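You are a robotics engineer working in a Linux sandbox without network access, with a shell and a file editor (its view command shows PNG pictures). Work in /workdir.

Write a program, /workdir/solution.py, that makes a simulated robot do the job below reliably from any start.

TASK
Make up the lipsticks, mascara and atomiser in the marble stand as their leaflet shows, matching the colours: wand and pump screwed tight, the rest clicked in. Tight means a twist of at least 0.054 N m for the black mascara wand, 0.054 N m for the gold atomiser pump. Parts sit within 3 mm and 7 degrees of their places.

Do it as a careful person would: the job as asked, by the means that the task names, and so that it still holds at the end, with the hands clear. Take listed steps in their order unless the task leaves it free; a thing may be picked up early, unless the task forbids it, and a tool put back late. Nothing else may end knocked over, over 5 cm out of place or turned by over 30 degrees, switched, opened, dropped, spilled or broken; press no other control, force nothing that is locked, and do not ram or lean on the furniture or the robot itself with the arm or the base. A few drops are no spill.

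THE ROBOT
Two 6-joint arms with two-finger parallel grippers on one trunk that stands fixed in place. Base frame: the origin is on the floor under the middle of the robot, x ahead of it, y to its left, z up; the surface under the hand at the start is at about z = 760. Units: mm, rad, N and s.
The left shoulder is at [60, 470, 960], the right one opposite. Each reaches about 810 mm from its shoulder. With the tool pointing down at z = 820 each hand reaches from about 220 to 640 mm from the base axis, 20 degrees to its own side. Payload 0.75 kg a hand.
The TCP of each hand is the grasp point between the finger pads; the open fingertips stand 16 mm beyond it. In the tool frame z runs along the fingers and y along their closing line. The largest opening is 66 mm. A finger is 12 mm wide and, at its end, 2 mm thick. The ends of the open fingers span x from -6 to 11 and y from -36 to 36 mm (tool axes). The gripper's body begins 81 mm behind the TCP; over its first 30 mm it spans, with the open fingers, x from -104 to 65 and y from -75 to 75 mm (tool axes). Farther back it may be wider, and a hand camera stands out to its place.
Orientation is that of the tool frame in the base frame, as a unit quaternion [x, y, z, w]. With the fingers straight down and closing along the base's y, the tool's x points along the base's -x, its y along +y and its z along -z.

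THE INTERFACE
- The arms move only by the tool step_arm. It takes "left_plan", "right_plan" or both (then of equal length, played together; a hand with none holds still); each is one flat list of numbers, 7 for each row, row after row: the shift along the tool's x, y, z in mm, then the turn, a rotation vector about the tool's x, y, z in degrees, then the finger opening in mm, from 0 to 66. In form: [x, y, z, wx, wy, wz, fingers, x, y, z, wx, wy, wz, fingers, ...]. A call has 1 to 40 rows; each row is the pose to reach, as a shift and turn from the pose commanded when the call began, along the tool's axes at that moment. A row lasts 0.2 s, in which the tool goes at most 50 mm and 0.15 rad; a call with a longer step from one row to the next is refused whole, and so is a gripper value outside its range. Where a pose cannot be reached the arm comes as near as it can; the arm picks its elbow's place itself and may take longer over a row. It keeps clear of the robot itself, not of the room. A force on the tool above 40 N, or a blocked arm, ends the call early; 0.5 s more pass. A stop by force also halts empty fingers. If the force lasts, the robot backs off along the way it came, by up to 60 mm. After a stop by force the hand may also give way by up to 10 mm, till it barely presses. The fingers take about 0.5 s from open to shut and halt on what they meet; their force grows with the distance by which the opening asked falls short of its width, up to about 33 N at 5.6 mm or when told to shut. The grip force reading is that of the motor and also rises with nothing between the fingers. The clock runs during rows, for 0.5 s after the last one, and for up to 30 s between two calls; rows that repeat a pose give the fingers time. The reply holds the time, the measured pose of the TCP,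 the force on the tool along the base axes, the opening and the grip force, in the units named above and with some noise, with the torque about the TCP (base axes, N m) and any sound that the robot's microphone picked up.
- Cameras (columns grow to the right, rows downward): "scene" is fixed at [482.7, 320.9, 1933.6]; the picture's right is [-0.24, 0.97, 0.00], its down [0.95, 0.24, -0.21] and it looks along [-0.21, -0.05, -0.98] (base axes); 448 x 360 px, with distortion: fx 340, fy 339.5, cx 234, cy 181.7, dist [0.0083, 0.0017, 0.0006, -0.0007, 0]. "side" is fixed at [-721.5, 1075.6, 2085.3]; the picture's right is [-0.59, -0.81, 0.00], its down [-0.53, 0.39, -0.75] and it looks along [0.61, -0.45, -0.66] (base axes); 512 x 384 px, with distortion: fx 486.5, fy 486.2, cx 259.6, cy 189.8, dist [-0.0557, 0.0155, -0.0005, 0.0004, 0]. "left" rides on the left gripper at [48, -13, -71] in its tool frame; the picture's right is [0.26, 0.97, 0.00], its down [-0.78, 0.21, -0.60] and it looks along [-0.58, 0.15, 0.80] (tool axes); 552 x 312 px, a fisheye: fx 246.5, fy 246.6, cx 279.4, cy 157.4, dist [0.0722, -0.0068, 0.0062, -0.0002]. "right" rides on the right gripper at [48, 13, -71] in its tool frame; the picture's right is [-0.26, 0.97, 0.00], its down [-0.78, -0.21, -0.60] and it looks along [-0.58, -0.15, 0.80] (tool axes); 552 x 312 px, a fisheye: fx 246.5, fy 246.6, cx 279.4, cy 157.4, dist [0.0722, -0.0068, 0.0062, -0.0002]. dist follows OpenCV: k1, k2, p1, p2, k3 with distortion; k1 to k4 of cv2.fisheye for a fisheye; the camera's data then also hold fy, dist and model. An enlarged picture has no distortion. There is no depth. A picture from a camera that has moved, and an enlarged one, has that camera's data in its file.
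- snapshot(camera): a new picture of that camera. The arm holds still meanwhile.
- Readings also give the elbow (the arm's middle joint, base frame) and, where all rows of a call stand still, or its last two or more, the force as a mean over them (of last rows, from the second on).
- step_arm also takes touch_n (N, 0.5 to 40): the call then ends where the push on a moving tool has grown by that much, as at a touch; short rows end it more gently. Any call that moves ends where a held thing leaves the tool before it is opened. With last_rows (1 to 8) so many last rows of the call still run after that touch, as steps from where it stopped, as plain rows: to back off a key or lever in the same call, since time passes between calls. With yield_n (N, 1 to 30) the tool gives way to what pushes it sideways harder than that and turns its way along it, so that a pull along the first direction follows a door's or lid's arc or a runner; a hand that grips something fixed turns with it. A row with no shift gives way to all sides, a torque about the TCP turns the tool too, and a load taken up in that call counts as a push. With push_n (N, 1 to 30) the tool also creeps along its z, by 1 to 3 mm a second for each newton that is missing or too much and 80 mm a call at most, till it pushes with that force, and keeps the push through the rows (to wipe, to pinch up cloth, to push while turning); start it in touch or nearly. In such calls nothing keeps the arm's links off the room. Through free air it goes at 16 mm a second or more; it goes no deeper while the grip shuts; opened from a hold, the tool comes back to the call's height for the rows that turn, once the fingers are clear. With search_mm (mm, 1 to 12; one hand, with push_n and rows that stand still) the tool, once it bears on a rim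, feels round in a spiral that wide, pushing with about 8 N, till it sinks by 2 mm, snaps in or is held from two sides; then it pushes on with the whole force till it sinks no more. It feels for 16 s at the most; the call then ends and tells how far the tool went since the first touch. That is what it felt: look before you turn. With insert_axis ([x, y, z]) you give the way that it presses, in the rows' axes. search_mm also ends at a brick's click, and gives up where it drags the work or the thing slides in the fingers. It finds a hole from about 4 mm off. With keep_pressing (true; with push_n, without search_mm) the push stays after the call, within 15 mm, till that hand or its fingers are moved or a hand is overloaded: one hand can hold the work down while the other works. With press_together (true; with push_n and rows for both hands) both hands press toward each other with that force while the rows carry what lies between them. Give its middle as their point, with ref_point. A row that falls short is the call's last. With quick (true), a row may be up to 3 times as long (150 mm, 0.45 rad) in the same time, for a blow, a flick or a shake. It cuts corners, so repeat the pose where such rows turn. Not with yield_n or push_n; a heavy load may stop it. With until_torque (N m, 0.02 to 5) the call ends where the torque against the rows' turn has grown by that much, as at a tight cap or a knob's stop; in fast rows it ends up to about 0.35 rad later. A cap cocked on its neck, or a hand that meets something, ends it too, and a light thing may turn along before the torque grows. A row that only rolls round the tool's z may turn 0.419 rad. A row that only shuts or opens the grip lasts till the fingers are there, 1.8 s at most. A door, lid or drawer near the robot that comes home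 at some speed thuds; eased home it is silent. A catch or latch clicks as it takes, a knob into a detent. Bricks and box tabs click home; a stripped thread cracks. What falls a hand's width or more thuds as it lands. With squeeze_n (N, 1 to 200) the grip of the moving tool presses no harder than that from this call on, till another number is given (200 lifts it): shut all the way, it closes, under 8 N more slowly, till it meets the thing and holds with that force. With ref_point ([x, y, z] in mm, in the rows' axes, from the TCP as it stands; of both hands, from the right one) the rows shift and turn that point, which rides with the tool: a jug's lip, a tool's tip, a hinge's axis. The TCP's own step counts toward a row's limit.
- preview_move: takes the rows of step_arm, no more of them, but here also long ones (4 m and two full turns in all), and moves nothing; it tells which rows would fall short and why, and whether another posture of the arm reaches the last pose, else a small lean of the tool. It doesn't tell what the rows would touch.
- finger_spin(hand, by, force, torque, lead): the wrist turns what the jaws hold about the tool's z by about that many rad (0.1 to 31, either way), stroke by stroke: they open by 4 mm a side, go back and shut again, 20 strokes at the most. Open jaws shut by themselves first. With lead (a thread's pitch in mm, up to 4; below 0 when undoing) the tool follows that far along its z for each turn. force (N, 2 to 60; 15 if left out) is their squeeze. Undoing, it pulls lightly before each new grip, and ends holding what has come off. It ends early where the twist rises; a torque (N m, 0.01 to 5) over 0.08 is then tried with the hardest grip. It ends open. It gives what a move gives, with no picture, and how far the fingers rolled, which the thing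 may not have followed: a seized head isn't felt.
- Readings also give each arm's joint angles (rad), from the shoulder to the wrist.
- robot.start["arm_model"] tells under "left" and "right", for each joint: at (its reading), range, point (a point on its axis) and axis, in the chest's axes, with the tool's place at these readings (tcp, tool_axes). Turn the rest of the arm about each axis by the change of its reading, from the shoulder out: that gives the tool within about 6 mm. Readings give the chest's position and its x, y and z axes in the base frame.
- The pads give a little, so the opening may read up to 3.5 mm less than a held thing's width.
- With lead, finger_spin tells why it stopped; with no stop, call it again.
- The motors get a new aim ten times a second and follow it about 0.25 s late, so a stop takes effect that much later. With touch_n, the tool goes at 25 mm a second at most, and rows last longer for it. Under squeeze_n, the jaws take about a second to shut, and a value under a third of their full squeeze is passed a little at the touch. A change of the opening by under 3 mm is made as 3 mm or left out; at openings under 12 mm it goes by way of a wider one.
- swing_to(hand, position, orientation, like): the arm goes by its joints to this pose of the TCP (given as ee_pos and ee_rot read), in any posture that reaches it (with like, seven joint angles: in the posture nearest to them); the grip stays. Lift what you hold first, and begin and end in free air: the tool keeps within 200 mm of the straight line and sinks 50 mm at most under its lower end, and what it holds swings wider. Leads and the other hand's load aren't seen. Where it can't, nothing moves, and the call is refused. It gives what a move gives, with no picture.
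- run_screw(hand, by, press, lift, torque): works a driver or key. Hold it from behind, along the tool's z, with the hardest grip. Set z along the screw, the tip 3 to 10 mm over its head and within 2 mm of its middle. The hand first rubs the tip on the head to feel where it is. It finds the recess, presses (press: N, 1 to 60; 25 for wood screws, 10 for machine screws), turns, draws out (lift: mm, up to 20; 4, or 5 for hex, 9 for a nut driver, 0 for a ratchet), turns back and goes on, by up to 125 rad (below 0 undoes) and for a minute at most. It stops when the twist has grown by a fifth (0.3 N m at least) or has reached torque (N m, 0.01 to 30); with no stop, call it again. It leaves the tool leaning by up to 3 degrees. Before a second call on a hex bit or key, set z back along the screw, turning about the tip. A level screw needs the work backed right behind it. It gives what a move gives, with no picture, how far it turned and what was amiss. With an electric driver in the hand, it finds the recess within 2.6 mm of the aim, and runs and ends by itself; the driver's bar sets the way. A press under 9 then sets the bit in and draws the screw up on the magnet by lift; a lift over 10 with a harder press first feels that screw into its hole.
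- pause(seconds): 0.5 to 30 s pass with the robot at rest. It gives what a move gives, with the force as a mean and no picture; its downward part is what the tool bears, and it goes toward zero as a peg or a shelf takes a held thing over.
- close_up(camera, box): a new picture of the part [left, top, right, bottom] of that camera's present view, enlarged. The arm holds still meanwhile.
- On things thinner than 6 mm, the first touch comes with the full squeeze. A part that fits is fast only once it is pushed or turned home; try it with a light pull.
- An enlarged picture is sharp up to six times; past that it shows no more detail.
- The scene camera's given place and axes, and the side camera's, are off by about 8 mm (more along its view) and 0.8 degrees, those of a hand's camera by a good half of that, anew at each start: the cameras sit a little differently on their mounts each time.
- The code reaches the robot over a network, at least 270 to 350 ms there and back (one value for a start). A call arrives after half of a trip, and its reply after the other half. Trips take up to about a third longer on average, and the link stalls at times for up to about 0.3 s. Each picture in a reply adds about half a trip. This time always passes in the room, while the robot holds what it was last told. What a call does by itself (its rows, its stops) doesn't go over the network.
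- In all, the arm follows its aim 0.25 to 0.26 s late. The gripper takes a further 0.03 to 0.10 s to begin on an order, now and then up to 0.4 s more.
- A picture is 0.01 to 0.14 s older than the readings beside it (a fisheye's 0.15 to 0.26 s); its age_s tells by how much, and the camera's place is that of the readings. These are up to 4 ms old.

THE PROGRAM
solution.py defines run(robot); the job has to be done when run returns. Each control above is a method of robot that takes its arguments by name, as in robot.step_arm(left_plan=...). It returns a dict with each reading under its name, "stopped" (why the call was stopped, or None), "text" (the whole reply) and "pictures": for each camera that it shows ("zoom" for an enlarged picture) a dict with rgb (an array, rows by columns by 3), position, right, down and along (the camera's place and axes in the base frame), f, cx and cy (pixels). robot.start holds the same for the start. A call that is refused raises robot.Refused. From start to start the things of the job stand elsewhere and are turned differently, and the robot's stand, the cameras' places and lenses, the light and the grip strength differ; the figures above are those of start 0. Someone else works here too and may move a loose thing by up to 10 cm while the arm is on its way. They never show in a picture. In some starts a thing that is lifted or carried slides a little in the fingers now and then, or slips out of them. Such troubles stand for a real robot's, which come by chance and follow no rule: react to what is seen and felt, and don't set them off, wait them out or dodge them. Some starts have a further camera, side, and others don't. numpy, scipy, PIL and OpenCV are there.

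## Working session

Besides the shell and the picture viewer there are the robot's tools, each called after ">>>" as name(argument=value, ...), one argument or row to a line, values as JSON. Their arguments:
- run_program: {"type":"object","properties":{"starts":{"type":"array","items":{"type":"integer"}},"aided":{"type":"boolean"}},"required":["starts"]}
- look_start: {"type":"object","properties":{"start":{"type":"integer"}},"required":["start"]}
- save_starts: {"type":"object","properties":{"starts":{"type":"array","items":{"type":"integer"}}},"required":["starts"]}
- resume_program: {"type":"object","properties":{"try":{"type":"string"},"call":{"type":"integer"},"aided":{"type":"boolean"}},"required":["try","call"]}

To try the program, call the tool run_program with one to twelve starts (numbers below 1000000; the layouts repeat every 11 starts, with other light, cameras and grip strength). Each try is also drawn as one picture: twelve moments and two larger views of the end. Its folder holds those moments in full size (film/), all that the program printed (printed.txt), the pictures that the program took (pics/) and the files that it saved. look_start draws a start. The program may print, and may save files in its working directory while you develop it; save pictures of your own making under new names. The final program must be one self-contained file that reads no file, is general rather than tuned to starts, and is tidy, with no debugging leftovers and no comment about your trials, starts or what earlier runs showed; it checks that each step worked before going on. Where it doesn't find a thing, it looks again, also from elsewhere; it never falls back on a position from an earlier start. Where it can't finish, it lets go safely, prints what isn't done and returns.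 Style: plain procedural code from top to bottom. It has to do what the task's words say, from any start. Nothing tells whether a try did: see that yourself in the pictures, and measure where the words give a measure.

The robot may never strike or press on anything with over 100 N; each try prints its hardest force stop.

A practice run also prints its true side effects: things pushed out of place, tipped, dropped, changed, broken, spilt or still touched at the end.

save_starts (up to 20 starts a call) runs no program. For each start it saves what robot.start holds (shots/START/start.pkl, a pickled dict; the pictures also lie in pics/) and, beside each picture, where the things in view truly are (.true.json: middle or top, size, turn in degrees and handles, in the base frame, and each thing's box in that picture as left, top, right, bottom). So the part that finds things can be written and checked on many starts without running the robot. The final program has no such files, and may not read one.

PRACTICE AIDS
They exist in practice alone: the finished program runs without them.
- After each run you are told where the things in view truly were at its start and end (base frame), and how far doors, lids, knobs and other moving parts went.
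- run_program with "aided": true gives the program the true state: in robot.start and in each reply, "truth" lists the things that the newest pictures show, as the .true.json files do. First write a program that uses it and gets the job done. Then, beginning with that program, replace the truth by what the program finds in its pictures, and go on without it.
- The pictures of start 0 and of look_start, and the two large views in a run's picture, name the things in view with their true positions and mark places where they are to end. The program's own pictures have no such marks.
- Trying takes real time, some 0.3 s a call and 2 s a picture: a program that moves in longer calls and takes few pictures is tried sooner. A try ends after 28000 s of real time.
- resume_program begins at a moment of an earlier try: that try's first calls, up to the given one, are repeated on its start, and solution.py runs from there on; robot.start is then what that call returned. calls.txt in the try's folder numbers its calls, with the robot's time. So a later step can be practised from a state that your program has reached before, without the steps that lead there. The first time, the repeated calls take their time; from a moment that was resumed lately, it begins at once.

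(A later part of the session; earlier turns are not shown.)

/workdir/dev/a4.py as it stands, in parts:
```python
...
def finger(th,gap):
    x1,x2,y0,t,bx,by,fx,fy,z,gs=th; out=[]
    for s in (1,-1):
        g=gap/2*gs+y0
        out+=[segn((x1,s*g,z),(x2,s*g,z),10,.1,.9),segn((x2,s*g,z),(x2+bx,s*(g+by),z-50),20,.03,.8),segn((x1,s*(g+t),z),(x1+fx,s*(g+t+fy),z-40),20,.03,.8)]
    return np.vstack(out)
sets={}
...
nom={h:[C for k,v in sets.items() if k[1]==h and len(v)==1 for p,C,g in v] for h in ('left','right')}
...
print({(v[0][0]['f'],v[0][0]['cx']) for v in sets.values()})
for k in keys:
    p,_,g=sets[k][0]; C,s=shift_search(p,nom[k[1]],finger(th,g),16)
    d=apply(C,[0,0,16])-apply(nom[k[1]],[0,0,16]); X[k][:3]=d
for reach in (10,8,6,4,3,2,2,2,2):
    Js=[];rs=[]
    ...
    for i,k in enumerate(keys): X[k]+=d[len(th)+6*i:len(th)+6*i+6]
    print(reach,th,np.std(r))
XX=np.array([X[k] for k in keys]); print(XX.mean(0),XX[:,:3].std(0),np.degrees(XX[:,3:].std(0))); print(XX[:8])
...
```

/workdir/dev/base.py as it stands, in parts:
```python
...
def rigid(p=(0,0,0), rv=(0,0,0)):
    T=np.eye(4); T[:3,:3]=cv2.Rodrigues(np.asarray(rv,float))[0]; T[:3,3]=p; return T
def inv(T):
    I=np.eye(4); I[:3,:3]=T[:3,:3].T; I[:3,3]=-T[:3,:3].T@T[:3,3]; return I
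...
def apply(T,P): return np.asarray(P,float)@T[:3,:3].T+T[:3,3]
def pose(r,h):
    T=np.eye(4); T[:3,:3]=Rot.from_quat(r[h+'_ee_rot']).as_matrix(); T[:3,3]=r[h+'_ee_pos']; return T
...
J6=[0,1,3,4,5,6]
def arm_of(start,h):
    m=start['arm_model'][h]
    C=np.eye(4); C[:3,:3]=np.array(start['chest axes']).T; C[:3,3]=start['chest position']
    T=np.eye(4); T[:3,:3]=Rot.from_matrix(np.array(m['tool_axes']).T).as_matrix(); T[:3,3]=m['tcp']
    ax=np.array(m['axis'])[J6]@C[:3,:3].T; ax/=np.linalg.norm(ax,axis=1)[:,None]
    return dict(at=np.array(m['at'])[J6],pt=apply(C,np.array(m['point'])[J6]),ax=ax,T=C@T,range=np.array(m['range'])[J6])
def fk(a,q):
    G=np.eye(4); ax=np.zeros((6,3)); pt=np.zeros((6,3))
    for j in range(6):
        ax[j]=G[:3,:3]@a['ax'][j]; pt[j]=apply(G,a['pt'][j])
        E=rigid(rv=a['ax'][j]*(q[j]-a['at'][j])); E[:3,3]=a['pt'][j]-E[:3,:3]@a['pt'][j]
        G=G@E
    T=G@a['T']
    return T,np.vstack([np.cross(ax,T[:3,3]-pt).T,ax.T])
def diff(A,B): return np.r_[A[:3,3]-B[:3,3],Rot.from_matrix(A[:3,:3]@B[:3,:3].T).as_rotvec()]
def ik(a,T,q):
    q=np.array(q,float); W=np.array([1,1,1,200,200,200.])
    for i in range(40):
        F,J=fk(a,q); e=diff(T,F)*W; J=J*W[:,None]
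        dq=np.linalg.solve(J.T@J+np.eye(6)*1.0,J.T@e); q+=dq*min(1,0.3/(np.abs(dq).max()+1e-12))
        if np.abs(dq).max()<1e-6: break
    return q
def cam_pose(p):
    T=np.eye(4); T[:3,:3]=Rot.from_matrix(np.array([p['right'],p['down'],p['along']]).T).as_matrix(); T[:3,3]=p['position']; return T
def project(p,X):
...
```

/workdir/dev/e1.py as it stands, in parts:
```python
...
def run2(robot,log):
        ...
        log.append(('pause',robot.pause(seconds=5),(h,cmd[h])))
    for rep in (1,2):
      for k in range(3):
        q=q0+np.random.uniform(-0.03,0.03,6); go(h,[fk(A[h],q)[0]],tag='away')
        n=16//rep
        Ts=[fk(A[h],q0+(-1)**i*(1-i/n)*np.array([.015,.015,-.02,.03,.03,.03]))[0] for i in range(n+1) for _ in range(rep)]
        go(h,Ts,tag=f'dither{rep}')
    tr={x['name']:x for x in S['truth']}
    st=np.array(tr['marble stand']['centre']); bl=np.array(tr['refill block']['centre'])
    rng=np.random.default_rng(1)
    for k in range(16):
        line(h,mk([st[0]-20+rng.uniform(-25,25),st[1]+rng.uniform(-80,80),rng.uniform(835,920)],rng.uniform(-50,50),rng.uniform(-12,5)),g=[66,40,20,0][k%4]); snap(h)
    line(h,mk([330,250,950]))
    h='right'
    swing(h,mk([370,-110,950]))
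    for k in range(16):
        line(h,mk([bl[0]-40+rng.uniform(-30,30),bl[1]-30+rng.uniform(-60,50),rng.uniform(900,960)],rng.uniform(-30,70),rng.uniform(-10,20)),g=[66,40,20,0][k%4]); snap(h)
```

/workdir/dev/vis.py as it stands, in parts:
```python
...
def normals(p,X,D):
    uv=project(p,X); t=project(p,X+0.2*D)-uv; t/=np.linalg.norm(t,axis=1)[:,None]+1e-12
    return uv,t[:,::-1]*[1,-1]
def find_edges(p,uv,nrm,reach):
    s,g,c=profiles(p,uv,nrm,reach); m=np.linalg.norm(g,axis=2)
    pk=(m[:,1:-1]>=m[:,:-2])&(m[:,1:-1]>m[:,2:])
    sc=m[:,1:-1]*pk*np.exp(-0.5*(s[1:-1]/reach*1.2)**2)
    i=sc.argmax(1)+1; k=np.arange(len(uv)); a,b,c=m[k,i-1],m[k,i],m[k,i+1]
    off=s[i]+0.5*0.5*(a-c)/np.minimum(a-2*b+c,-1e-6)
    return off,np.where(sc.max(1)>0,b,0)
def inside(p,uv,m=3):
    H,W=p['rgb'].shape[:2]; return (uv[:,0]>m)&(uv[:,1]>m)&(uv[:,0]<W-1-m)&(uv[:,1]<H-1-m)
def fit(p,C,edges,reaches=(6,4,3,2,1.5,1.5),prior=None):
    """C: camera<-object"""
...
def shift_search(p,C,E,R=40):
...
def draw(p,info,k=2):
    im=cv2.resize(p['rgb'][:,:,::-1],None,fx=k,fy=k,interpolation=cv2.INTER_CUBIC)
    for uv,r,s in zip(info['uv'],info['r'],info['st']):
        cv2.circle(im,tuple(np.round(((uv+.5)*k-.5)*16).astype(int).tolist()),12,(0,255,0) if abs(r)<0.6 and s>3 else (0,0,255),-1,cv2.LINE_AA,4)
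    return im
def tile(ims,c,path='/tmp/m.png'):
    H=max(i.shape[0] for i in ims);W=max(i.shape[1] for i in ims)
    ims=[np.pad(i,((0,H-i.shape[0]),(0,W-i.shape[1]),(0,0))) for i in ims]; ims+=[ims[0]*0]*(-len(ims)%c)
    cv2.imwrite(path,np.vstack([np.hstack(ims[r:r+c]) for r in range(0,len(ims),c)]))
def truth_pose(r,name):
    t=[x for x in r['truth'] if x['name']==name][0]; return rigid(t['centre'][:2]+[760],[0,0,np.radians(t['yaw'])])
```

View /tmp/m.png

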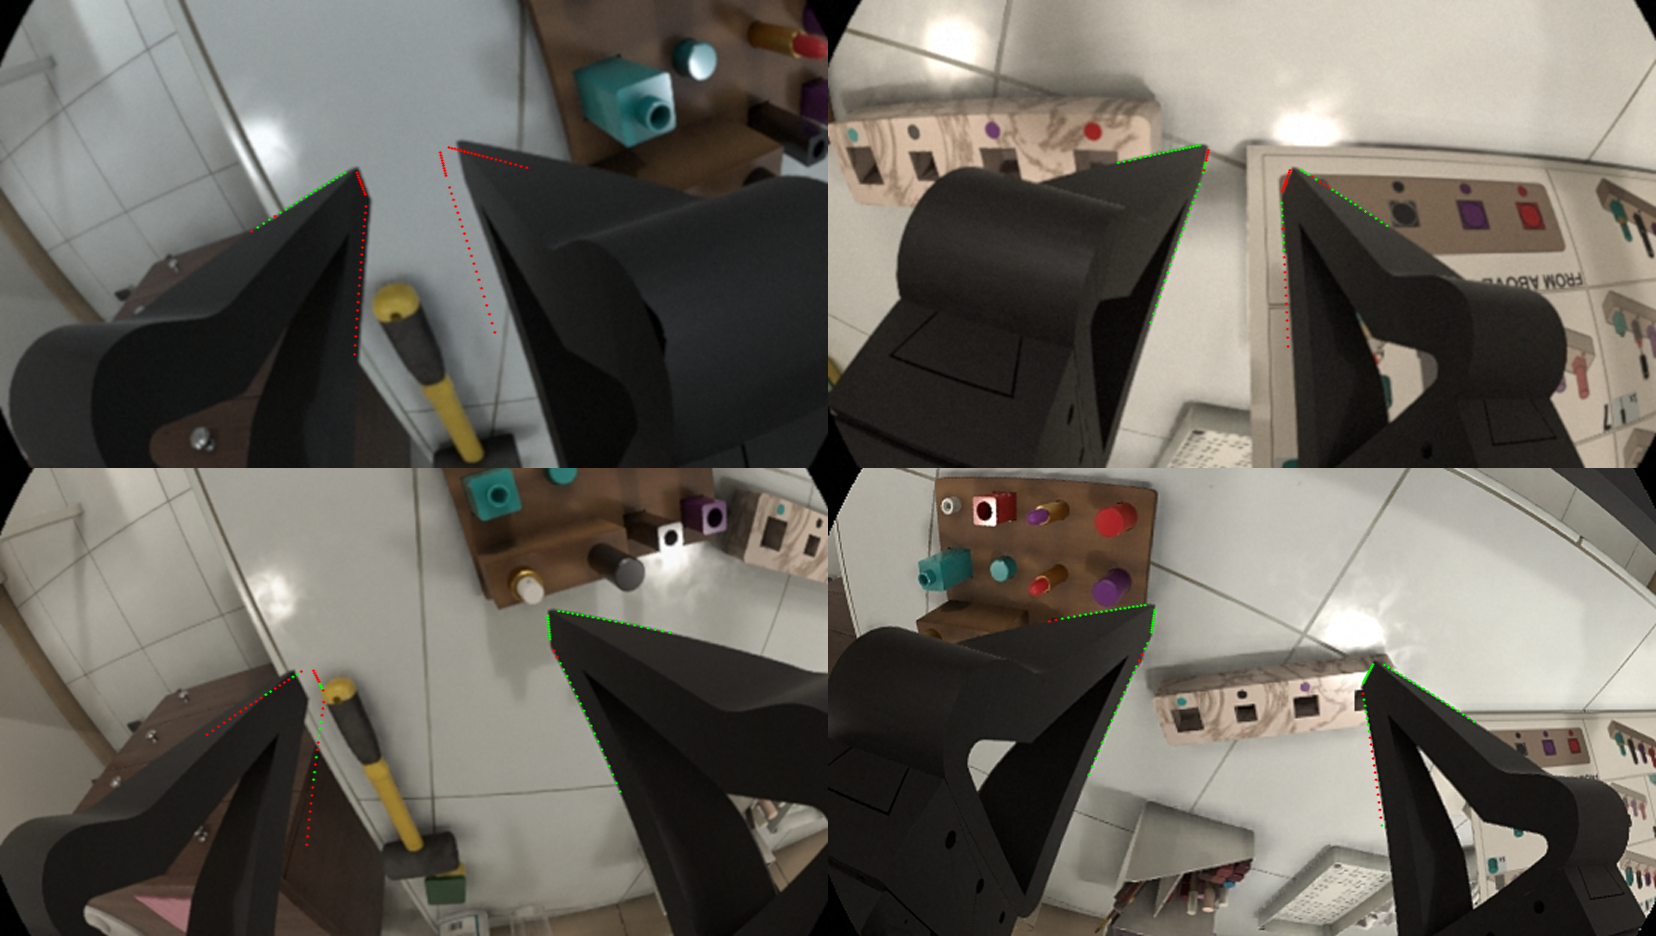

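```bash
cd /workdir/dev && python3 - <<'EOF'
s=open('a4.py').read()
a=s.index("for k in keys:\n    p,_,g"); b=s.index("for reach in (10")
s=s[:a]+'''th=np.array([7.4,-3,-0.3,1.6,-22,5,7.9,17.8,16.5,1.])
for i in range(2,8): print(i,inv(sets[(str(i+5),'left')][0][1])[:3,3],inv(sets[(str(i+5),'right')][0][1])[:3,3])
grid=np.stack(np.meshgrid(*[np.arange(-9,9.1,1.)]*2,np.arange(-10,10.1,2.)),-1).reshape(-1,3)
for k in keys:
    sc=0
    for p,_,g in sets[k][:4]:
        C=nom[k[1]]; E=finger(th,g); Xc=apply(C,E[:,:3]); uv,n=normals(p,Xc,E[:,3:]@C[:3,:3].T)
        mid=np.vstack([np.tile(uv[o:o+50].mean(0),(50,1)) for o in (0,50)]); n=n*np.sign(((uv-mid)*n).sum(1))[:,None]
        L=np.log(cv2.GaussianBlur(p['rgb'].max(2).astype(np.float32),(0,0),1)+15)
        U=project(p,Xc[None]+grid[:,None])
        f=lambda U: cv2.remap(L,U[...,0].astype(np.float32),U[...,1].astype(np.float32),1)
        sc=sc+np.clip(f(U+2*n)-f(U-2*n),-.5,.6).mean(1)
    X[k][:3]=grid[sc.argmax()]
'''+s[b:]
s=s.replace("for reach in (10,8,6,4,3,2,2,2,2)","for reach in (5,4,4,3,3,2,2,2,2,2,2)").replace("print(reach,th","if reach==2: print(reach,th")
open('a4.py','w').write(s)
EOF
python3 a4.py
```

```text
left [[  0.256  -0.776  -0.577  47.886]
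 [  0.967   0.206   0.153 -12.468]
 [  0.     -0.597   0.802 -71.501]
 [  0.      0.      0.      1.   ]]
[-0.54396, -0.41853, 1.2637]
right [[ -0.256  -0.776  -0.577  48.13 ]
 [  0.967  -0.206  -0.153  12.9  ]
 [ -0.     -0.597   0.803 -71.402]
 [  0.      0.      0.      1.   ]]
[-0.44845, -0.58215, 1.75987]
{(246.5, 279.4)}
2 [ 49.286 -13.811 -71.37 ] [ 48.778  11.384 -71.493]
3 [ 49.755 -12.247 -71.614] [ 49.282  12.69  -71.496]
4 [ 46.229 -12.182 -71.588] [ 47.35   13.537 -71.668]
5 [ 46.31  -11.496 -71.366] [ 47.349  13.595 -71.598]
6 [ 48.955 -13.868 -71.203] [ 48.368  11.702 -71.54 ]
7 [ 47.705 -11.764 -71.08 ] [ 47.945  13.546 -71.26 ]
2 [  8.562  -1.169  -0.058   2.112 -18.198   5.043   8.062  17.284  15.043   1.   ] 0.15508011191444482
2 [  8.562  -1.167  -0.058   2.108 -18.2     5.043   8.054  17.306  15.042   1.   ] 0.15487520908454255
2 [  8.562  -1.166  -0.059   2.109 -18.202   5.043   8.054  17.309  15.039   1.   ] 0.15441321464036808
2 [  8.565  -1.166  -0.058   2.1   -18.204   5.043   8.048  17.323  15.041   1.   ] 0.1544027168685307
2 [  8.564  -1.165  -0.058   2.103 -18.203   5.044   8.049  17.321  15.04    1.   ] 0.15447652471275486
2 [  8.561  -1.166  -0.058   2.111 -18.201   5.042   8.055  17.305  15.042   1.   ] 0.1546609268906928
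[-0.132  0.013 -0.002 -0.    -0.001 -0.001] [2.804 2.775 5.034] [0.142 0.144 0.245]
[[-3.428  3.337 -2.086 -0.002 -0.004  0.003]
 [-0.685 -1.047 -9.094 -0.002 -0.001 -0.006]
 [-0.706 -3.729  5.206 -0.005 -0.004  0.001]
 [-2.277 -0.76  -2.439  0.004 -0.002 -0.002]
 [ 0.796  1.675  2.351 -0.008 -0.004  0.004]
 [ 5.979  4.397 -2.267 -0.002  0.008  0.   ]
 [ 3.077  1.878  6.535 -0.001 -0.003  0.004]
 [ 4.209  2.428  4.501  0.001  0.001 -0.004]]
```

View /tmp/m.png

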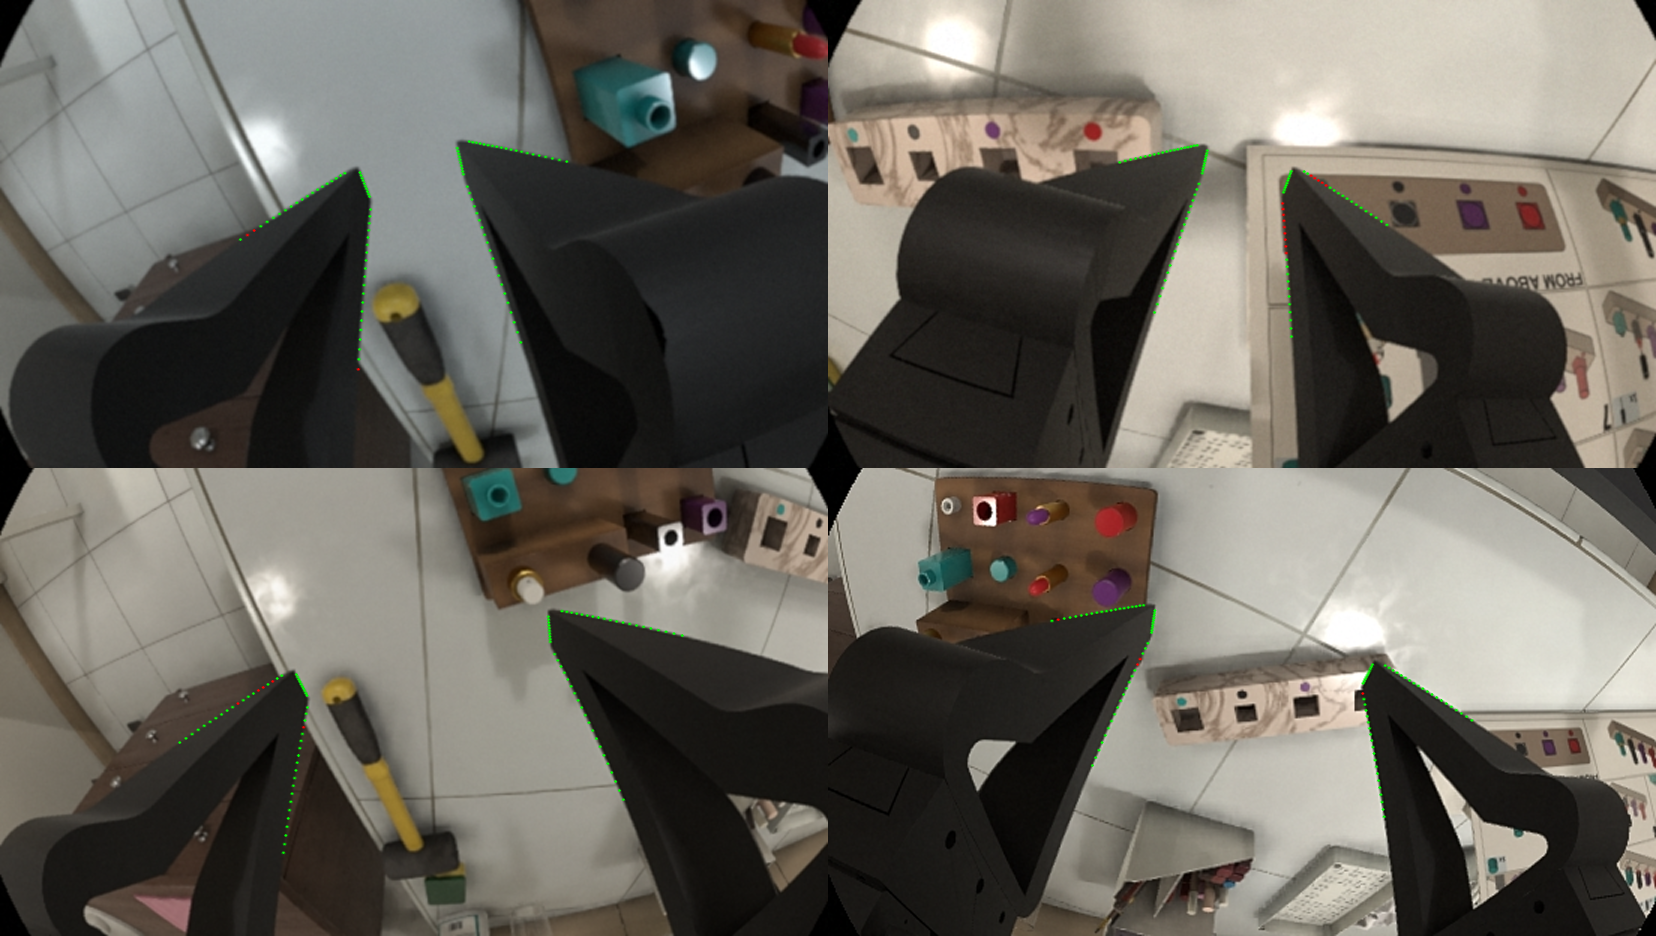

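```bash
cd /workdir/dev && cat >> vis.py <<'EOF'
from scipy.spatial import ConvexHull
def segn(a,b,n,t0=0,t1=1):
    a=np.array(a,float);b=np.array(b,float);L=np.linalg.norm(b-a)
    return np.hstack([a+(b-a)*(t0+(t1-t0)*(np.arange(n)+.5)/n)[:,None],np.tile((b-a)/L,(n,1))])
def ringn(c,r,z,n):
    a=np.arange(n)*2*np.pi/n; o=np.stack([np.cos(a),np.sin(a),0*a],1)
    return np.hstack([np.array([c[0],c[1],z])+r*o,np.stack([-o[:,1],o[:,0],0*a],1)])
def rectn(c,hx,hy,z,r,nx,ny):
    x,y=c
    return np.vstack([segn((x-hx+r,y-hy,z),(x+hx-r,y-hy,z),nx),segn((x+hx,y-hy+r,z),(x+hx,y+hy-r,z),ny),segn((x+hx-r,y+hy,z),(x-hx+r,y+hy,z),nx),segn((x-hx,y+hy-r,z),(x-hx,y-hy+r,z),ny)])
NOM={'left':inv(rigid((48,-12.6,-71.45),(-0.54396,-0.41853,1.2637))),'right':inv(rigid((48,12.6,-71.45),(-0.44845,-0.58215,1.75987)))}
def finger_edges(gap):
    out=[]
    for s in (1,-1):
        g=gap/2-0.06
        out+=[segn((8.56,s*g,15.04),(-1.17,s*g,15.04),10,.1,.9),segn((-1.17,s*g,15.04),(-19.37,s*(g+5.04),-34.96),20,.03,.8),segn((8.56,s*(g+2.1),15.04),(16.61,s*(g+19.42),-24.96),20,.03,.8)]
    return np.vstack(out)
def finger_solids(gap,m=1.0):
    out=[]
    for s in (1,-1):
        g=gap/2
        V=[(x,s*(g+y),z) for xs,ys,z in (((9+m,-1.2-m),(-m,2.1+m),15+m),((18+m,-18-m),(4.5-m,21.5+m),-30)) for x in xs for y in ys]
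        out.append(np.unique(ConvexHull(V).equations.round(6),axis=0))
        V=[(x,s*(g+y),z) for xs,ys,z in (((20,-20),(4,23),-26),((28,-28),(4,25),-38),((28,-28),(5,25),-80)) for x in xs for y in ys]
        out.append(np.unique(ConvexHull(V).equations.round(6),axis=0))
    return out
def hidden(eye,X,solids):
    h=np.zeros(len(X),bool); D=X-eye
    for S in solids:
        a=S[:,:3]@eye+S[:,3]; b=D@S[:,:3].T
        with np.errstate(divide='ignore',invalid='ignore'): t=-a/b
        h|=np.maximum(np.where(b<0,t,0).max(1),0)<np.where(b>=0,t,1).min(1).clip(None,1)
    return h
def calib_mount(h,shots):
    grid=np.stack(np.meshgrid(*[np.arange(-9,9.1,1.)]*2,np.arange(-14,14.1,2.)),-1).reshape(-1,3); sc=0; C=NOM[h]
    for p,g in shots:
        E=finger_edges(g); Xc=apply(C,E[:,:3]); uv,n=normals(p,Xc,E[:,3:]@C[:3,:3].T)
        mid=np.vstack([np.tile(uv[o:o+50].mean(0),(50,1)) for o in (0,50)]); n=n*np.sign(((uv-mid)*n).sum(1))[:,None]
        L=np.log(cv2.GaussianBlur(p['rgb'].max(2).astype(np.float32),(0,0),1)+15); U=project(p,Xc[None]+grid[:,None])
        f=lambda U: cv2.remap(L,U[...,0].astype(np.float32),U[...,1].astype(np.float32),1)
        sc=sc+np.clip(f(U+2*n)-f(U-2*n),-.5,.6).mean(1)
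    x=np.r_[grid[sc.argmax()],0,0,0]; pw=np.array([1/3]*3+[1/.005]*3)
    for reach in (4,3,2,2,2):
        C=rigid(x[:3],x[3:])@NOM[h]; H=np.diag(pw**2); b=-pw**2*x
        for p,g in shots:
            E=finger_edges(g); X=apply(C,E[:,:3]); uv,n=normals(p,X,E[:,3:]@C[:3,:3].T); off,st=find_edges(p,uv,n,reach)
            w=(np.clip(st/10,0,1)/(1+(off/(0.4*reach))**2))**2
            G=np.stack([((project(p,X+0.01*e)-uv)*n).sum(1)/0.01 for e in np.eye(3)],1); J=np.hstack([G,np.cross(X,G)])
            H+=(J*w[:,None]).T@J; b+=(J*w[:,None]).T@off
        x+=np.linalg.solve(H,b)
    return rigid(x[:3],x[3:])@NOM[h]
def bundle(views,model,th,fixed=(),reaches=(3,3,2,2,1.5,1.5),verbose=True):
    """views: list of dict(p,C,mask(C,E)); model(th,C)->E with constant count"""
    th=np.array(th,float); free=[j for j in range(len(th)) if j not in fixed]
    for reach in reaches:
        H=np.eye(len(free))*0.1; b=np.zeros(len(free)); back=[]; res=[]
        for v in views:
            p,C=v['p'],v['C']; E=model(th,v); X=apply(C,E[:,:3]); uv,n=normals(p,X,E[:,3:6]@C[:3,:3].T)
            ok=inside(p,uv)&(X[:,2]>0)&v['mask'](C,E,th); X,uv,n=X[ok],uv[ok],n[ok]
            k=max(1,p['f']/500)
            off,st=find_edges(p,uv,n,reach*k); w=np.clip(st/8,0,1)**2/(1+(off/(0.3*reach*k))**2)**2
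            G=np.stack([((project(p,X+0.01*e)-uv)*n).sum(1)/0.01 for e in np.eye(3)],1); Jc=np.hstack([G,np.cross(X,G)])
            Jt=np.stack([(G*(apply(C,model(th+1e-3*np.eye(len(th))[j],v)[ok,:3])-X)).sum(1)/1e-3 for j in free],1)
            A=np.linalg.inv((Jc*w[:,None]).T@Jc+np.diag([.01]*3+[10]*3)); B=(Jc*w[:,None]).T@Jt; c=(Jc*w[:,None]).T@off
            H+=(Jt*w[:,None]).T@Jt-B.T@A@B; b+=(Jt*w[:,None]).T@off-B.T@A@c; back.append((A,B,c)); res.append(off[st>6]); v['info']=dict(uv=uv,r=off/k,st=st)
        d=np.linalg.solve(H,b); th[free]+=d
        for v,(A,B,c) in zip(views,back):
            x=A@(c-B@d); v['C']=rigid(x[:3],x[3:])@v['C']
    if verbose: print('med res',np.median(np.abs(np.concatenate(res))))
    sd=np.zeros(len(th)); sd[free]=np.sqrt(np.diag(np.linalg.inv(H)))*0.3
    return th,sd
EOF
cat > a5.py <<'EOF'
from vis import *
def model(th,v=None):
    hx,hy,sp,v0,dv,dr,s1,s2,s3,s4=th[:10]
    us=np.array([-1.5,-.5,.5,1.5])*sp
    return np.vstack([rectn((0,0),hx,hy,34,8,50,12)]+[rectn((u,v0),h,h,34,1.5,14,14) for u,h in zip(us,(s1,s2,s3,s4))]+[ringn((u,dv),dr,34.2,20) for u in us])
th=[120,32,60,0,-23,5,12.4,12.4,10.4,14.4]
views=[]
for st in (1,2,3):
    log=pickle.load(open(f'../runs/006_start{st}/log.pkl','rb')); W=truth_pose(log[0][1],'marble stand'); L=[]
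    for tag,r,c in log:
        if 'left_ee_pos' in r: last=r
        if tag=='snap' and c[0]=='left': L.append((r['pictures']['left'],last,c[1]))
    M=calib_mount('left',[(p,r['left_finger_gap']) for p,r,c in L if r['left_finger_gap']>15][:6]); print(inv(M)[:3,3])
    print(np.array([(inv(pose(r,'left'))@cam_pose(p))[:3,3] for p,r,c in L[:6]]).T)
    for p,r,c in L:
        g=r['left_finger_gap']; fs=finger_solids(g)
        mask=lambda C,E,th=None,fs=fs,M=M: ~hidden(inv(M)[:3,3],apply(inv(M)@C,E[:,:3]),fs)
        C=M@inv(pose(r,'left'))@W; E=model(th)
        C,s=shift_search(p,C,E[mask(C,E)]); C,info=fit(p,C,lambda C:E[mask(C,E)],(8,6,6,4,4,3,3,2))
        views.append(dict(p=p,C=C,mask=mask,M=M,r=r,W=W,st=st,S=log[0][1],cmd=c))
th,sd=bundle(views,model,th,fixed=(2,)); print(th,sd)
print([round(float(np.mean((np.abs(v['info']['r'])<.5)&(v['info']['st']>3))),2) for v in views])
for v in views:
    T=v['W']@inv(v['C'])@v['M']; v['T']=T; e=diff(T,pose(v['r'],'left'))
    if v['st']!=2: print(v['st'],pose(v['r'],'left')[:3,3],np.round(e[:3],1),np.round(np.degrees(e[3:]),2))
pickle.dump([{k:x for k,x in v.items() if k not in('mask','p')}|{'cam':cam_pose(v['p'])} for v in views],open('views_left.pkl','wb'))
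EOF
python3 a5.py
```

```text
[ 50.132  -9.515 -67.793]
[[ 46.685  47.29   46.783  48.145  46.266  48.527]
 [-11.746 -11.673 -11.749 -10.955 -11.753 -10.927]
 [-71.645 -71.354 -71.693 -71.299 -71.611 -71.468]]
[ 50.316 -13.921 -72.332]
[[ 49.351  48.852  48.898  48.151  49.256  47.918]
 [-13.069 -13.616 -13.678 -13.961 -12.986 -13.538]
 [-71.221 -71.372 -71.407 -71.07  -71.482 -71.359]]
[ 48.475 -18.866 -67.103]
[[ 47.201  48.295  47.474  48.948  46.834  48.677]
 [-11.985 -10.967 -11.815 -11.234 -11.812 -11.54 ]
 [-71.35  -71.606 -71.732 -71.715 -71.37  -71.503]]
med res 0.11218613386154175
[119.995  31.948  60.      0.033 -22.957   4.888  12.452  12.412  10.359  14.434] [0.017 0.011 0.    0.008 0.012 0.004 0.007 0.005 0.005 0.008]
[0.91, 0.91, 0.91, 0.9, 0.94, 0.9, 0.96, 0.96, 0.9, 0.92, 0.92, 0.92, 0.92, 0.95, 0.95, 0.96, 0.9, 0.88, 0.91, 0.92, 0.92, 0.87, 0.93, 0.95, 0.9, 0.91, 0.93, 0.9, 0.92, 0.97, 0.95, 0.96, 0.85, 0.82, 0.81, 0.93, 0.9, 0.9, 0.87, 0.82, 0.91, 0.87, 0.87, 0.89, 0.85, 0.82, 0.96, 0.93]
1 [398.5 238.2 834.9] [-1.5 -5.9 -0.5] [-1.78 -2.88  1.66]
1 [394.8 223.9 864.1] [-2.  -7.  -2.4] [-1.78 -3.    1.75]
1 [412.5 178.3 854.6] [-2.1 -7.3 -0.9] [-2.05 -2.71  1.72]
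1 [397.1 113.  861.4] [-3.6 -9.  -2.4] [-2.54 -2.48  1.42]
1 [412.1 132.5 859.3] [-4.  -8.4 -0.3] [-2.38 -2.25  1.18]
1 [409.  172.  843.8] [-3.  -8.3  0.5] [-2.61 -2.66  1.34]
1 [400.8 110.6 878.5] [-3.2 -8.8 -0.6] [-2.69 -2.29  1.33]
1 [418.8  93.4 869.5] [-3.5 -8.1 -2.5] [-2.3  -2.55  1.54]
1 [406.4 220.3 873.6] [-2.8 -7.8 -0. ] [-2.32 -2.91  1.23]
1 [400.2 170.2 890.8] [-3.6 -8.9 -0.2] [-2.59 -2.67  1.24]
1 [410.  210.1 848.6] [-1.5 -6.4 -1.2] [-1.95 -2.61  1.76]
1 [382.3 225.9 895.9] [-2.8 -6.8 -0.1] [-2.05 -2.59  1.45]
1 [388.   92.2 881.2] [-4.  -9.5 -0.6] [-2.68 -2.15  1.25]
1 [386.2 120.1 874.6] [-4.1 -9.4 -0.2] [-2.76 -1.98  1.02]
1 [383.  163.3 896.9] [-3.6 -8.8 -0.9] [-2.41 -2.52  1.36]
1 [374.3 193.  901.4] [-3.6 -8.8  0.1] [-2.56 -2.31  1.11]
3 [441.4 259.9 832.9] [ 0.4 -1.5 -1.4] [ 0.54 -1.87 -1.56]
3 [437.9 244.1 861.6] [-0.1 -1.  -1.8] [-0.12 -2.18 -1.69]
3 [453.  198.4 854.4] [-0.  -1.7 -1.2] [-0.02 -1.91 -1.68]
3 [439.2 133.4 858.5] [-0.8 -2.2 -1.8] [-0.35 -1.88 -1.57]
3 [454.1 152.  857.2] [-0.4 -2.6 -0.7] [ 0.15 -1.76 -1.69]
3 [451.8 194.9 842.3] [-0.3 -2.7 -0.8] [-0.08 -2.02 -1.78]
3 [444.2 131.6 877.9] [-0.4 -2.5 -0.7] [-0.25 -1.58 -1.66]
3 [461.1 115.8 868.8] [-0.9 -2.6 -1.9] [-0.42 -2.04 -1.36]
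3 [449.9 243.1 871.9] [ 0.1 -2.  -0.5] [-0.09 -1.8  -1.89]
3 [442.4 189.8 890.5] [-0.6 -2.4 -0.9] [-0.25 -1.97 -1.74]
3 [452.5 232.3 847. ] [ 0.  -1.4 -1.9] [ 0.14 -2.1  -1.51]
3 [424.2 245.4 895. ] [ 0.3 -1.3 -0.6] [ 0.16 -1.66 -1.69]
3 [430.6 112.4 880.3] [-1.4 -2.7 -1.3] [-0.27 -2.28 -1.61]
3 [430.7 143.4 872.2] [-0.9 -2.7 -0.9] [ 0.02 -1.91 -1.64]
3 [425.6 184.5 894.7] [-0.3 -2.2 -1.3] [-0.19 -1.73 -1.71]
3 [418.2 215.  899.6] [-0.1 -1.5 -0.6] [-0.03 -1.84 -1.77]
```

```bash
cd /workdir/dev && cat > a6.py <<'EOF'
from vis import *
from scipy.optimize import least_squares
V=pickle.load(open('views_left.pkl','rb'))
for st in (1,2,3):
    vs=[v for v in V if v['st']==st]; A=arm_of(vs[0]['S'],'left')
    qs=[ik(A,pose(v['r'],'left'),np.array(v['r']['left_joint angles'])[J6]) for v in vs]
    def res(x,full=False):
        out=[]
        for v,q in zip(vs,qs):
            T=fk(A,q+x[:6])[0]@rigid(x[9:12],x[12:15]); Tt=rigid([x[6],x[7],0])@v['W']@rigid(rv=[0,0,x[8]])@inv(v['C'])@v['M']
            out.append(diff(Tt,T)*[1,1,1,200,200,200])
        out=np.array(out)
        return out if full else np.r_[out.ravel(),x[:6]/0.03*.5,x[6:8]/.4*.5,x[8]/.005*.5,x[9:12]/.5*.5,x[12:15]/.004*.5]
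    x=least_squares(res,np.zeros(15)).x; R=res(x,True); print(st,np.degrees(x[:6]),x[6:12],R.std(0))
    rows=[]
    for v,q,e in zip(vs,qs,R):
        J=fk(A,q)[1]; dq=np.linalg.solve(J,e/[1,1,1,200,200,200]); qc=ik(A,v['cmd'],q); rows.append(np.r_[dq,q-qc]*1000)
    rows=np.array(rows)
    if st==1: print(np.round(rows,1))
    print('corr',[round(np.corrcoef(rows[:,j],rows[:,6+j])[0,1],2) for j in range(6)],rows[:,:6].std(0))
    print(np.array([v['cam'][:3,3]-(pose(v['r'],'left')@inv(NOM['left']))[:3,3] for v in vs]).std(0),np.array([v['cam'][:3,3]-(pose(v['r'],'left')@inv(NOM['left']))[:3,3] for v in vs]).mean(0))
EOF
python3 a6.py
```

```text
1 [ 0.84  -1.18   2.109  0.44  -4.349  1.6  ] [ 1.275 -0.978 -0.005  0.075  0.198  0.052] [0.431 0.733 0.756 0.651 0.381 0.329]
[[ -3.2  -1.1   1.4   5.3  -2.8  -8.9   6.3  30.8  -1.5  -3.6   1.4  -3.4]
 [ -1.1  -1.6   3.3   3.2  -4.5  -3.4  -7.6   5.2  15.6   2.2   1.6   2.4]
 [ -1.9  -1.9   3.9   2.9  -4.4  -3.8  -8.   13.8   8.5  -0.2   7.3 -11.9]
 [  0.8  -1.    6.2  -0.6  -5.6   1.6  -5.6   4.9  20.9   3.8  -3.5   5.4]
 [  0.6  -0.5   1.2  -4.1   2.7   6.   -0.9  35.9  -2.4   5.5   1.3 -10.2]
 [  2.    0.4  -0.5  -4.4  -1.2   5.8   8.2  36.6  -8.1  -3.3   8.6  11.9]
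 [ -1.1  -2.    4.9   1.2  -5.5  -2.   -5.5   9.1  17.6  -0.1  -0.3 -10. ]
 [ -1.  -12.2  27.5  -0.9 -16.9  -4.8   4.2  17.7   5.   -0.7   4.1   5.7]
 [  2.4  -1.7   0.7  -4.1  -0.6   4.1   8.   35.  -11.9  -0.8  11.    8.1]
 [  3.8  -0.9   0.6  -4.6  -1.2   5.8   0.2  13.1   8.1  -2.2  -0.4  10.1]
 [ -4.6   0.7   1.    8.   -1.2 -10.3   7.7   9.4  -6.1  -6.8   3.9  -1.5]
 [ -1.2  -3.2  -0.5   3.    4.   -4.2  -7.7  30.    0.5  -0.3  -5.2  -5.3]
 [  1.4   1.9  -1.3  -3.5   0.3   5.4  -3.2   7.4  17.4   2.1  -0.    3.3]
 [  0.2   2.6  -5.    0.2   4.5   1.    6.3  31.6  -1.6   4.9   5.5  -8.9]
 [  2.5   0.3  -1.8  -1.7   1.9   3.6   1.1  34.8  -4.9   2.3   3.9   2.7]
 [  1.1   0.6  -6.2   0.5   6.7   1.4   5.6  25.9   2.9   4.8   0.6 -10.6]]
corr [np.float64(0.08), np.float64(0.11), np.float64(0.24), np.float64(-0.37), np.float64(-0.09), np.float64(0.32)] [2.164 3.183 7.243 3.634 5.338 5.132]
[0.219 0.283 0.156] [0.5   1.51  0.064]
2 [ 0.731 -0.646  1.364 -0.944 -2.42  -0.596] [ 0.937 -0.587  0.001  0.031 -0.022  0.045] [0.368 0.416 0.594 0.592 0.417 0.266]
corr [np.float64(-0.01), np.float64(0.49), np.float64(0.83), np.float64(-0.51), np.float64(0.54), np.float64(0.16)] [1.992 2.216 4.779 3.402 4.001 4.401]
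[0.192 0.221 0.192] [-0.529 -1.125 -0.061]
3 [ 0.593 -0.449  0.897 -0.924 -1.784 -0.473] [ 0.583 -0.481  0.005  0.138  0.022  0.326] [0.263 0.283 0.392 0.481 0.613 0.327]
corr [np.float64(0.44), np.float64(0.58), np.float64(0.51), np.float64(-0.26), np.float64(0.05), np.float64(0.01)] [1.453 2.799 5.574 3.008 5.232 3.857]
[0.186 0.211 0.186] [0.014 1.412 0.045]
```

```bash
cd /workdir/dev && cat >> vis.py <<'EOF'
def outline(hx,hy,c):
    a=(np.arange(4)[:,None]+np.linspace(0,1,13)[None])*np.pi/2
    s=np.array([[1,1],[-1,1],[-1,-1],[1,-1]])[:,None]*[hx-c,hy-c]
    return (s+c*np.stack([np.cos(a),np.sin(a)],-1)).reshape(-1,2)
def rim(t,z,n):
    x,y,hx,hy,c=t[:5]
    return ringn((x,y),hx,z,4*n) if c is None else rectn((x,y),hx,hy,z,c+.5,n,n)
def sides(t,eye,n):
    x,y,hx,hy,c,z0,z1=t; P=outline(hx,hy,hx if c is None else c)+[x,y]
    d=np.array([x,y])-eye[:2]; Q=P-eye[:2]; a=np.arctan2(d[0]*Q[:,1]-d[1]*Q[:,0],Q@d)
    return np.vstack([segn((*P[i],z0),(*P[i],z1),n,.05,.95) for i in (a.argmin(),a.argmax())])
def solid(t,m=0.25):
    x,y,hx,hy,c,z0,z1=t; a=np.arange(16)*np.pi/8; N=np.stack([np.cos(a),np.sin(a)],1); c=hx if c is None else c
    d=np.abs(N)@[hx-c,hy-c]+c*0.98-m+N@[x,y]
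    return np.vstack([np.c_[N,np.zeros(16),-d],[0,0,1,-z1+m],[0,0,-1,z0+m]])
EOF
cat > a7.py <<'EOF'
from vis import *
P=dict(hx=112,hy=85,zt=13,pu=58,pv=56,phx=46,phy=15,pz=68,sp=58,v0=-2,case=12,casez=43,caseh=8.4,bar=10,barz=65,barh=5.5,fl=14,flz=58,fn=7,fnz=67,fh=4.5,
 rf=8,rfz=45,cov=11,covz=47,nk=7.5,nkz=25,nkh=4,wd=10,wdz=110,pc=10.5,pcz=82,ph=6.5,phz=97,tc=10.5,tcz=27)
K=list(P)
def tiers(th):
    globals().update(zip(K,th)); U=np.array([-1.5,-.5,.5,1.5])*sp; V=v0+np.array([-1,0,1])*sp; T=[];Hh=[]
    def add(i,j,h,c,z0,z1,hole=None):
        T.append((U[i],V[j],h,h,c,z0,z1))
        if hole: Hh.append((U[i],V[j],hole,z1))
    add(2,0,case,1.5,zt,casez,caseh);add(0,2,case,1.5,zt,casez,caseh);add(1,2,bar,1.5,zt,barz,barh);add(3,1,fl,1.5,zt,flz);add(3,1,fn,None,flz,fnz,fh)
    add(1,1,rf,None,zt,rfz);add(1,0,rf,None,zt,rfz);add(0,0,cov,None,zt,covz);add(0,1,cov,None,zt,covz);add(3,0,nk,None,zt,nkz,nkh);add(2,2,wd,None,pz,wdz)
    add(3,2,pc,None,pz,pcz);add(3,2,ph,None,pcz,phz);add(2,1,tc,None,zt,tcz)
    return [(0,0,hx,hy,6,0,zt),(pu,pv,phx,phy,0.5,zt,pz)]+T,Hh
def model(th,v):
    T,Hh=tiers(th); eye=inv(v['C'])[:3,3]
    return np.vstack([rim(T[0],zt,40),rim(T[1],pz,16),sides(T[1],eye,12)]+[rim(t,t[6],6) for t in T[2:]]+[sides(t,eye,10) for t in T[2:]]+[ringn(h[:2],h[2],h[3],16) for h in Hh])
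th=np.array(list(P.values()),float); views=[]
def mk_mask(fs,M):
    def mask(C,E,th_=None):
        T,_=tiers(th if th_ is None else th_); bul=[(t[0],t[1],6,6,None,t[6],62) for t in T[7:9]]
        ok=~hidden(inv(C)[:3,3],E[:,:3],[solid(t) for t in T+bul])
        return ok&~hidden(inv(M)[:3,3],apply(inv(M)@C,E[:,:3]),fs) if fs else ok
    return mask
for st in (1,2,3):
    log=pickle.load(open(f'../runs/006_start{st}/log.pkl','rb')); W=truth_pose(log[0][1],'refill block'); L=[]
    for tag,r,c in log:
        if 'left_ee_pos' in r: last=r
        if tag=='snap' and c[0]=='right': L.append((r['pictures']['right'],last,c[1]))
    M=calib_mount('right',[(p,r['right_finger_gap']) for p,r,c in L if r['right_finger_gap']>15][:6])
    for p,r,c in L:
        mask=mk_mask(finger_solids(r['right_finger_gap']),M); C=M@inv(pose(r,'right'))@W
        def ed(C): E=model(th,dict(C=C)); return E[mask(C,E)]
        C,s=shift_search(p,C,ed(C)); C,info=fit(p,C,ed,(8,6,6,4,4,3,3,2))
        views.append(dict(p=p,C=C,mask=mask,M=M,r=r,W=W,st=st,S=log[0][1],cmd=c))
import json
p=json.load(open('../runs/002_start1/pics/006_zoom.json')); p['rgb']=cv2.imread('../runs/002_start1/pics/006_zoom.png')[:,:,::-1]
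W=views[0]['W']; mask=mk_mask(None,None); C=inv(cam_pose(p))@W
C,s=shift_search(p,C,ed(C),50); C,info=fit(p,C,ed,(8,6,6,4,4,3,3,2)); views.append(dict(p=p,C=C,mask=mask))
th,sd=bundle(views,model,th,fixed=(K.index('sp'),K.index('zt'),K.index('v0')),reaches=(4,3,3,2,2,1.5,1.5)); print({k:round(float(t),2) for k,t in zip(K,th)})
print([round(float(np.mean((np.abs(v['info']['r'])<.5)&(v['info']['st']>3))),2) for v in views])
tile([draw(v['p'],v['info'],2) for v in (views[4],views[-1])],2)
pickle.dump([{k:x for k,x in v.items() if k not in('mask','p')}|{'cam':cam_pose(v['p'])} for v in views[:-1]],open('views_right.pkl','wb'))
EOF
time python3 a7.py
```

```text
med res 0.21722887456417084
{'hx': 112.02, 'hy': 85.06, 'zt': 13.0, 'pu': 56.25, 'pv': 56.12, 'phx': 48.18, 'phy': 16.02, 'pz': 67.62, 'sp': 58.0, 'v0': -2.0, 'case': 11.91, 'casez': 43.07, 'caseh': 8.05, 'bar': 9.66, 'barz': 65.06, 'barh': 5.65, 'fl': 13.96, 'flz': 57.13, 'fn': 7.17, 'fnz': 67.24, 'fh': 5.32, 'rf': 7.83, 'rfz': 46.87, 'cov': 11.16, 'covz': 47.64, 'nk': 7.38, 'nkz': 24.94, 'nkh': 4.69, 'wd': 10.16, 'wdz': 109.32, 'pc': 10.39, 'pcz': 81.89, 'ph': 6.37, 'phz': 97.01, 'tc': 10.19, 'tcz': 26.16}
[0.67, 0.64, 0.78, 0.73, 0.69, 0.69, 0.69, 0.62, 0.64, 0.58, 0.63, 0.63, 0.57, 0.69, 0.71, 0.75, 0.73, 0.82, 0.39, 0.78, 0.78, 0.75, 0.71, 0.76, 0.77, 0.75, 0.76, 0.75, 0.73, 0.81, 0.74, 0.79, 0.72, 0.77, 0.74, 0.8, 0.76, 0.75, 0.72, 0.78, 0.75, 0.73, 0.8, 0.75, 0.71, 0.78, 0.75, 0.78, 0.89]
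real	0m24.664s
user	0m24.670s
sys	0m0.184s
```

View /tmp/m.png

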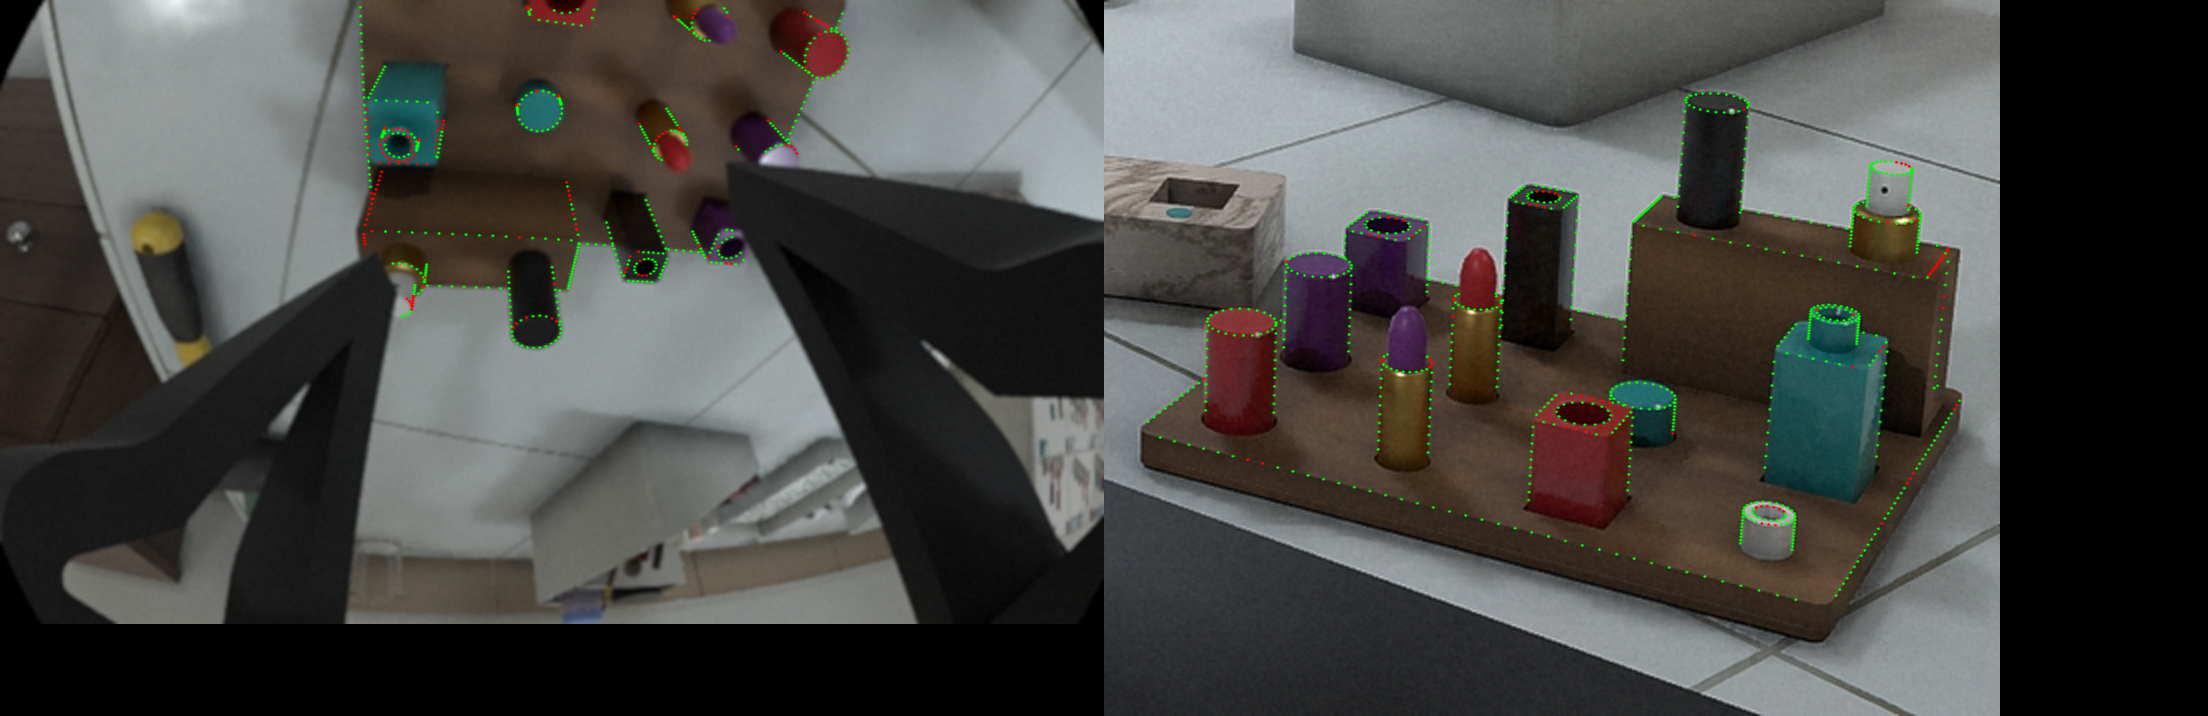

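```bash
cd /workdir/dev && cat > a8.py <<'EOF'
from vis import *
def classes(rgb):
    im=cv2.GaussianBlur(rgb.astype(np.float32),(0,0),0.8); lum=im.min(2)
    lo,hi=np.percentile(lum[lum>0.3*np.percentile(lum,97)],[40,90]); white=np.median(im[(lum>=lo)&(lum<=hi)],0)
    h,s,v=cv2.split(cv2.cvtColor(im/white.astype(np.float32),cv2.COLOR_RGB2HSV))
    near=lambda c,w: np.abs((h-c+180)%360-180)<w
    return dict(table=(s<.08)&(v>.55),marble=near(20,28)&(s>=.08)&(s<.33)&(v>.5),wood=near(26,14)&(s>=.33)&(v>.12),black=(v<.33)&(s*v<.06),gold=near(40,10)&(s>.62)&(v>.3),
        red=near(356,14)&(s>.45)&(v>.2),purple=near(283,30)&(s>.25)&(s*v>.08),teal=near(178,22)&(s>.3)&(s*v>.1))
COL=dict(table=(255,255,255),marble=(200,170,255),wood=(30,70,120),black=(0,0,0),gold=(0,220,255),red=(0,0,255),purple=(200,0,160),teal=(200,200,0))
ims=[]
for i,h in ((0,'left'),(2,'right'),(7,'left'),(9,'left'),(13,'right'),(16,'left')):
    r=pickle.load(open(f'../shots/{i}/start.pkl','rb')); p=r['pictures'][h]; o=p['rgb']*0+128
    for k,m in classes(p['rgb']).items(): o[m]=COL[k]
    ims+=[p['rgb'][:,:,::-1],o]
r=pickle.load(open('../shots/0/start.pkl','rb')); p=r['pictures']['scene']
for z in (760,):
    X,Y=np.meshgrid(np.arange(100,724,2.),np.arange(-400,704,2.),indexing='ij'); uv=project(p,apply(inv(cam_pose(p)),np.stack([X,Y,X*0+z],-1))).astype(np.float32)
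    o=cv2.remap(np.ascontiguousarray(p['rgb'][:,:,::-1]),uv[...,0],uv[...,1],1)
    for x in range(200,700,100): o[(x-100)//2,::4]=(0,0,255)
    for y in range(-300,700,100): o[::4,(y+400)//2]=(0,0,255) if y else (0,255,0)
    ims.append(o)
tile(ims[:12],4,'/tmp/a.png'); a=cv2.resize(cv2.imread('/tmp/a.png'),None,fx=.7,fy=.7,interpolation=cv2.INTER_AREA); tile([a,cv2.resize(o,None,fx=2,fy=2)],1)
EOF
python3 a8.py
```

```text
(no output)
```

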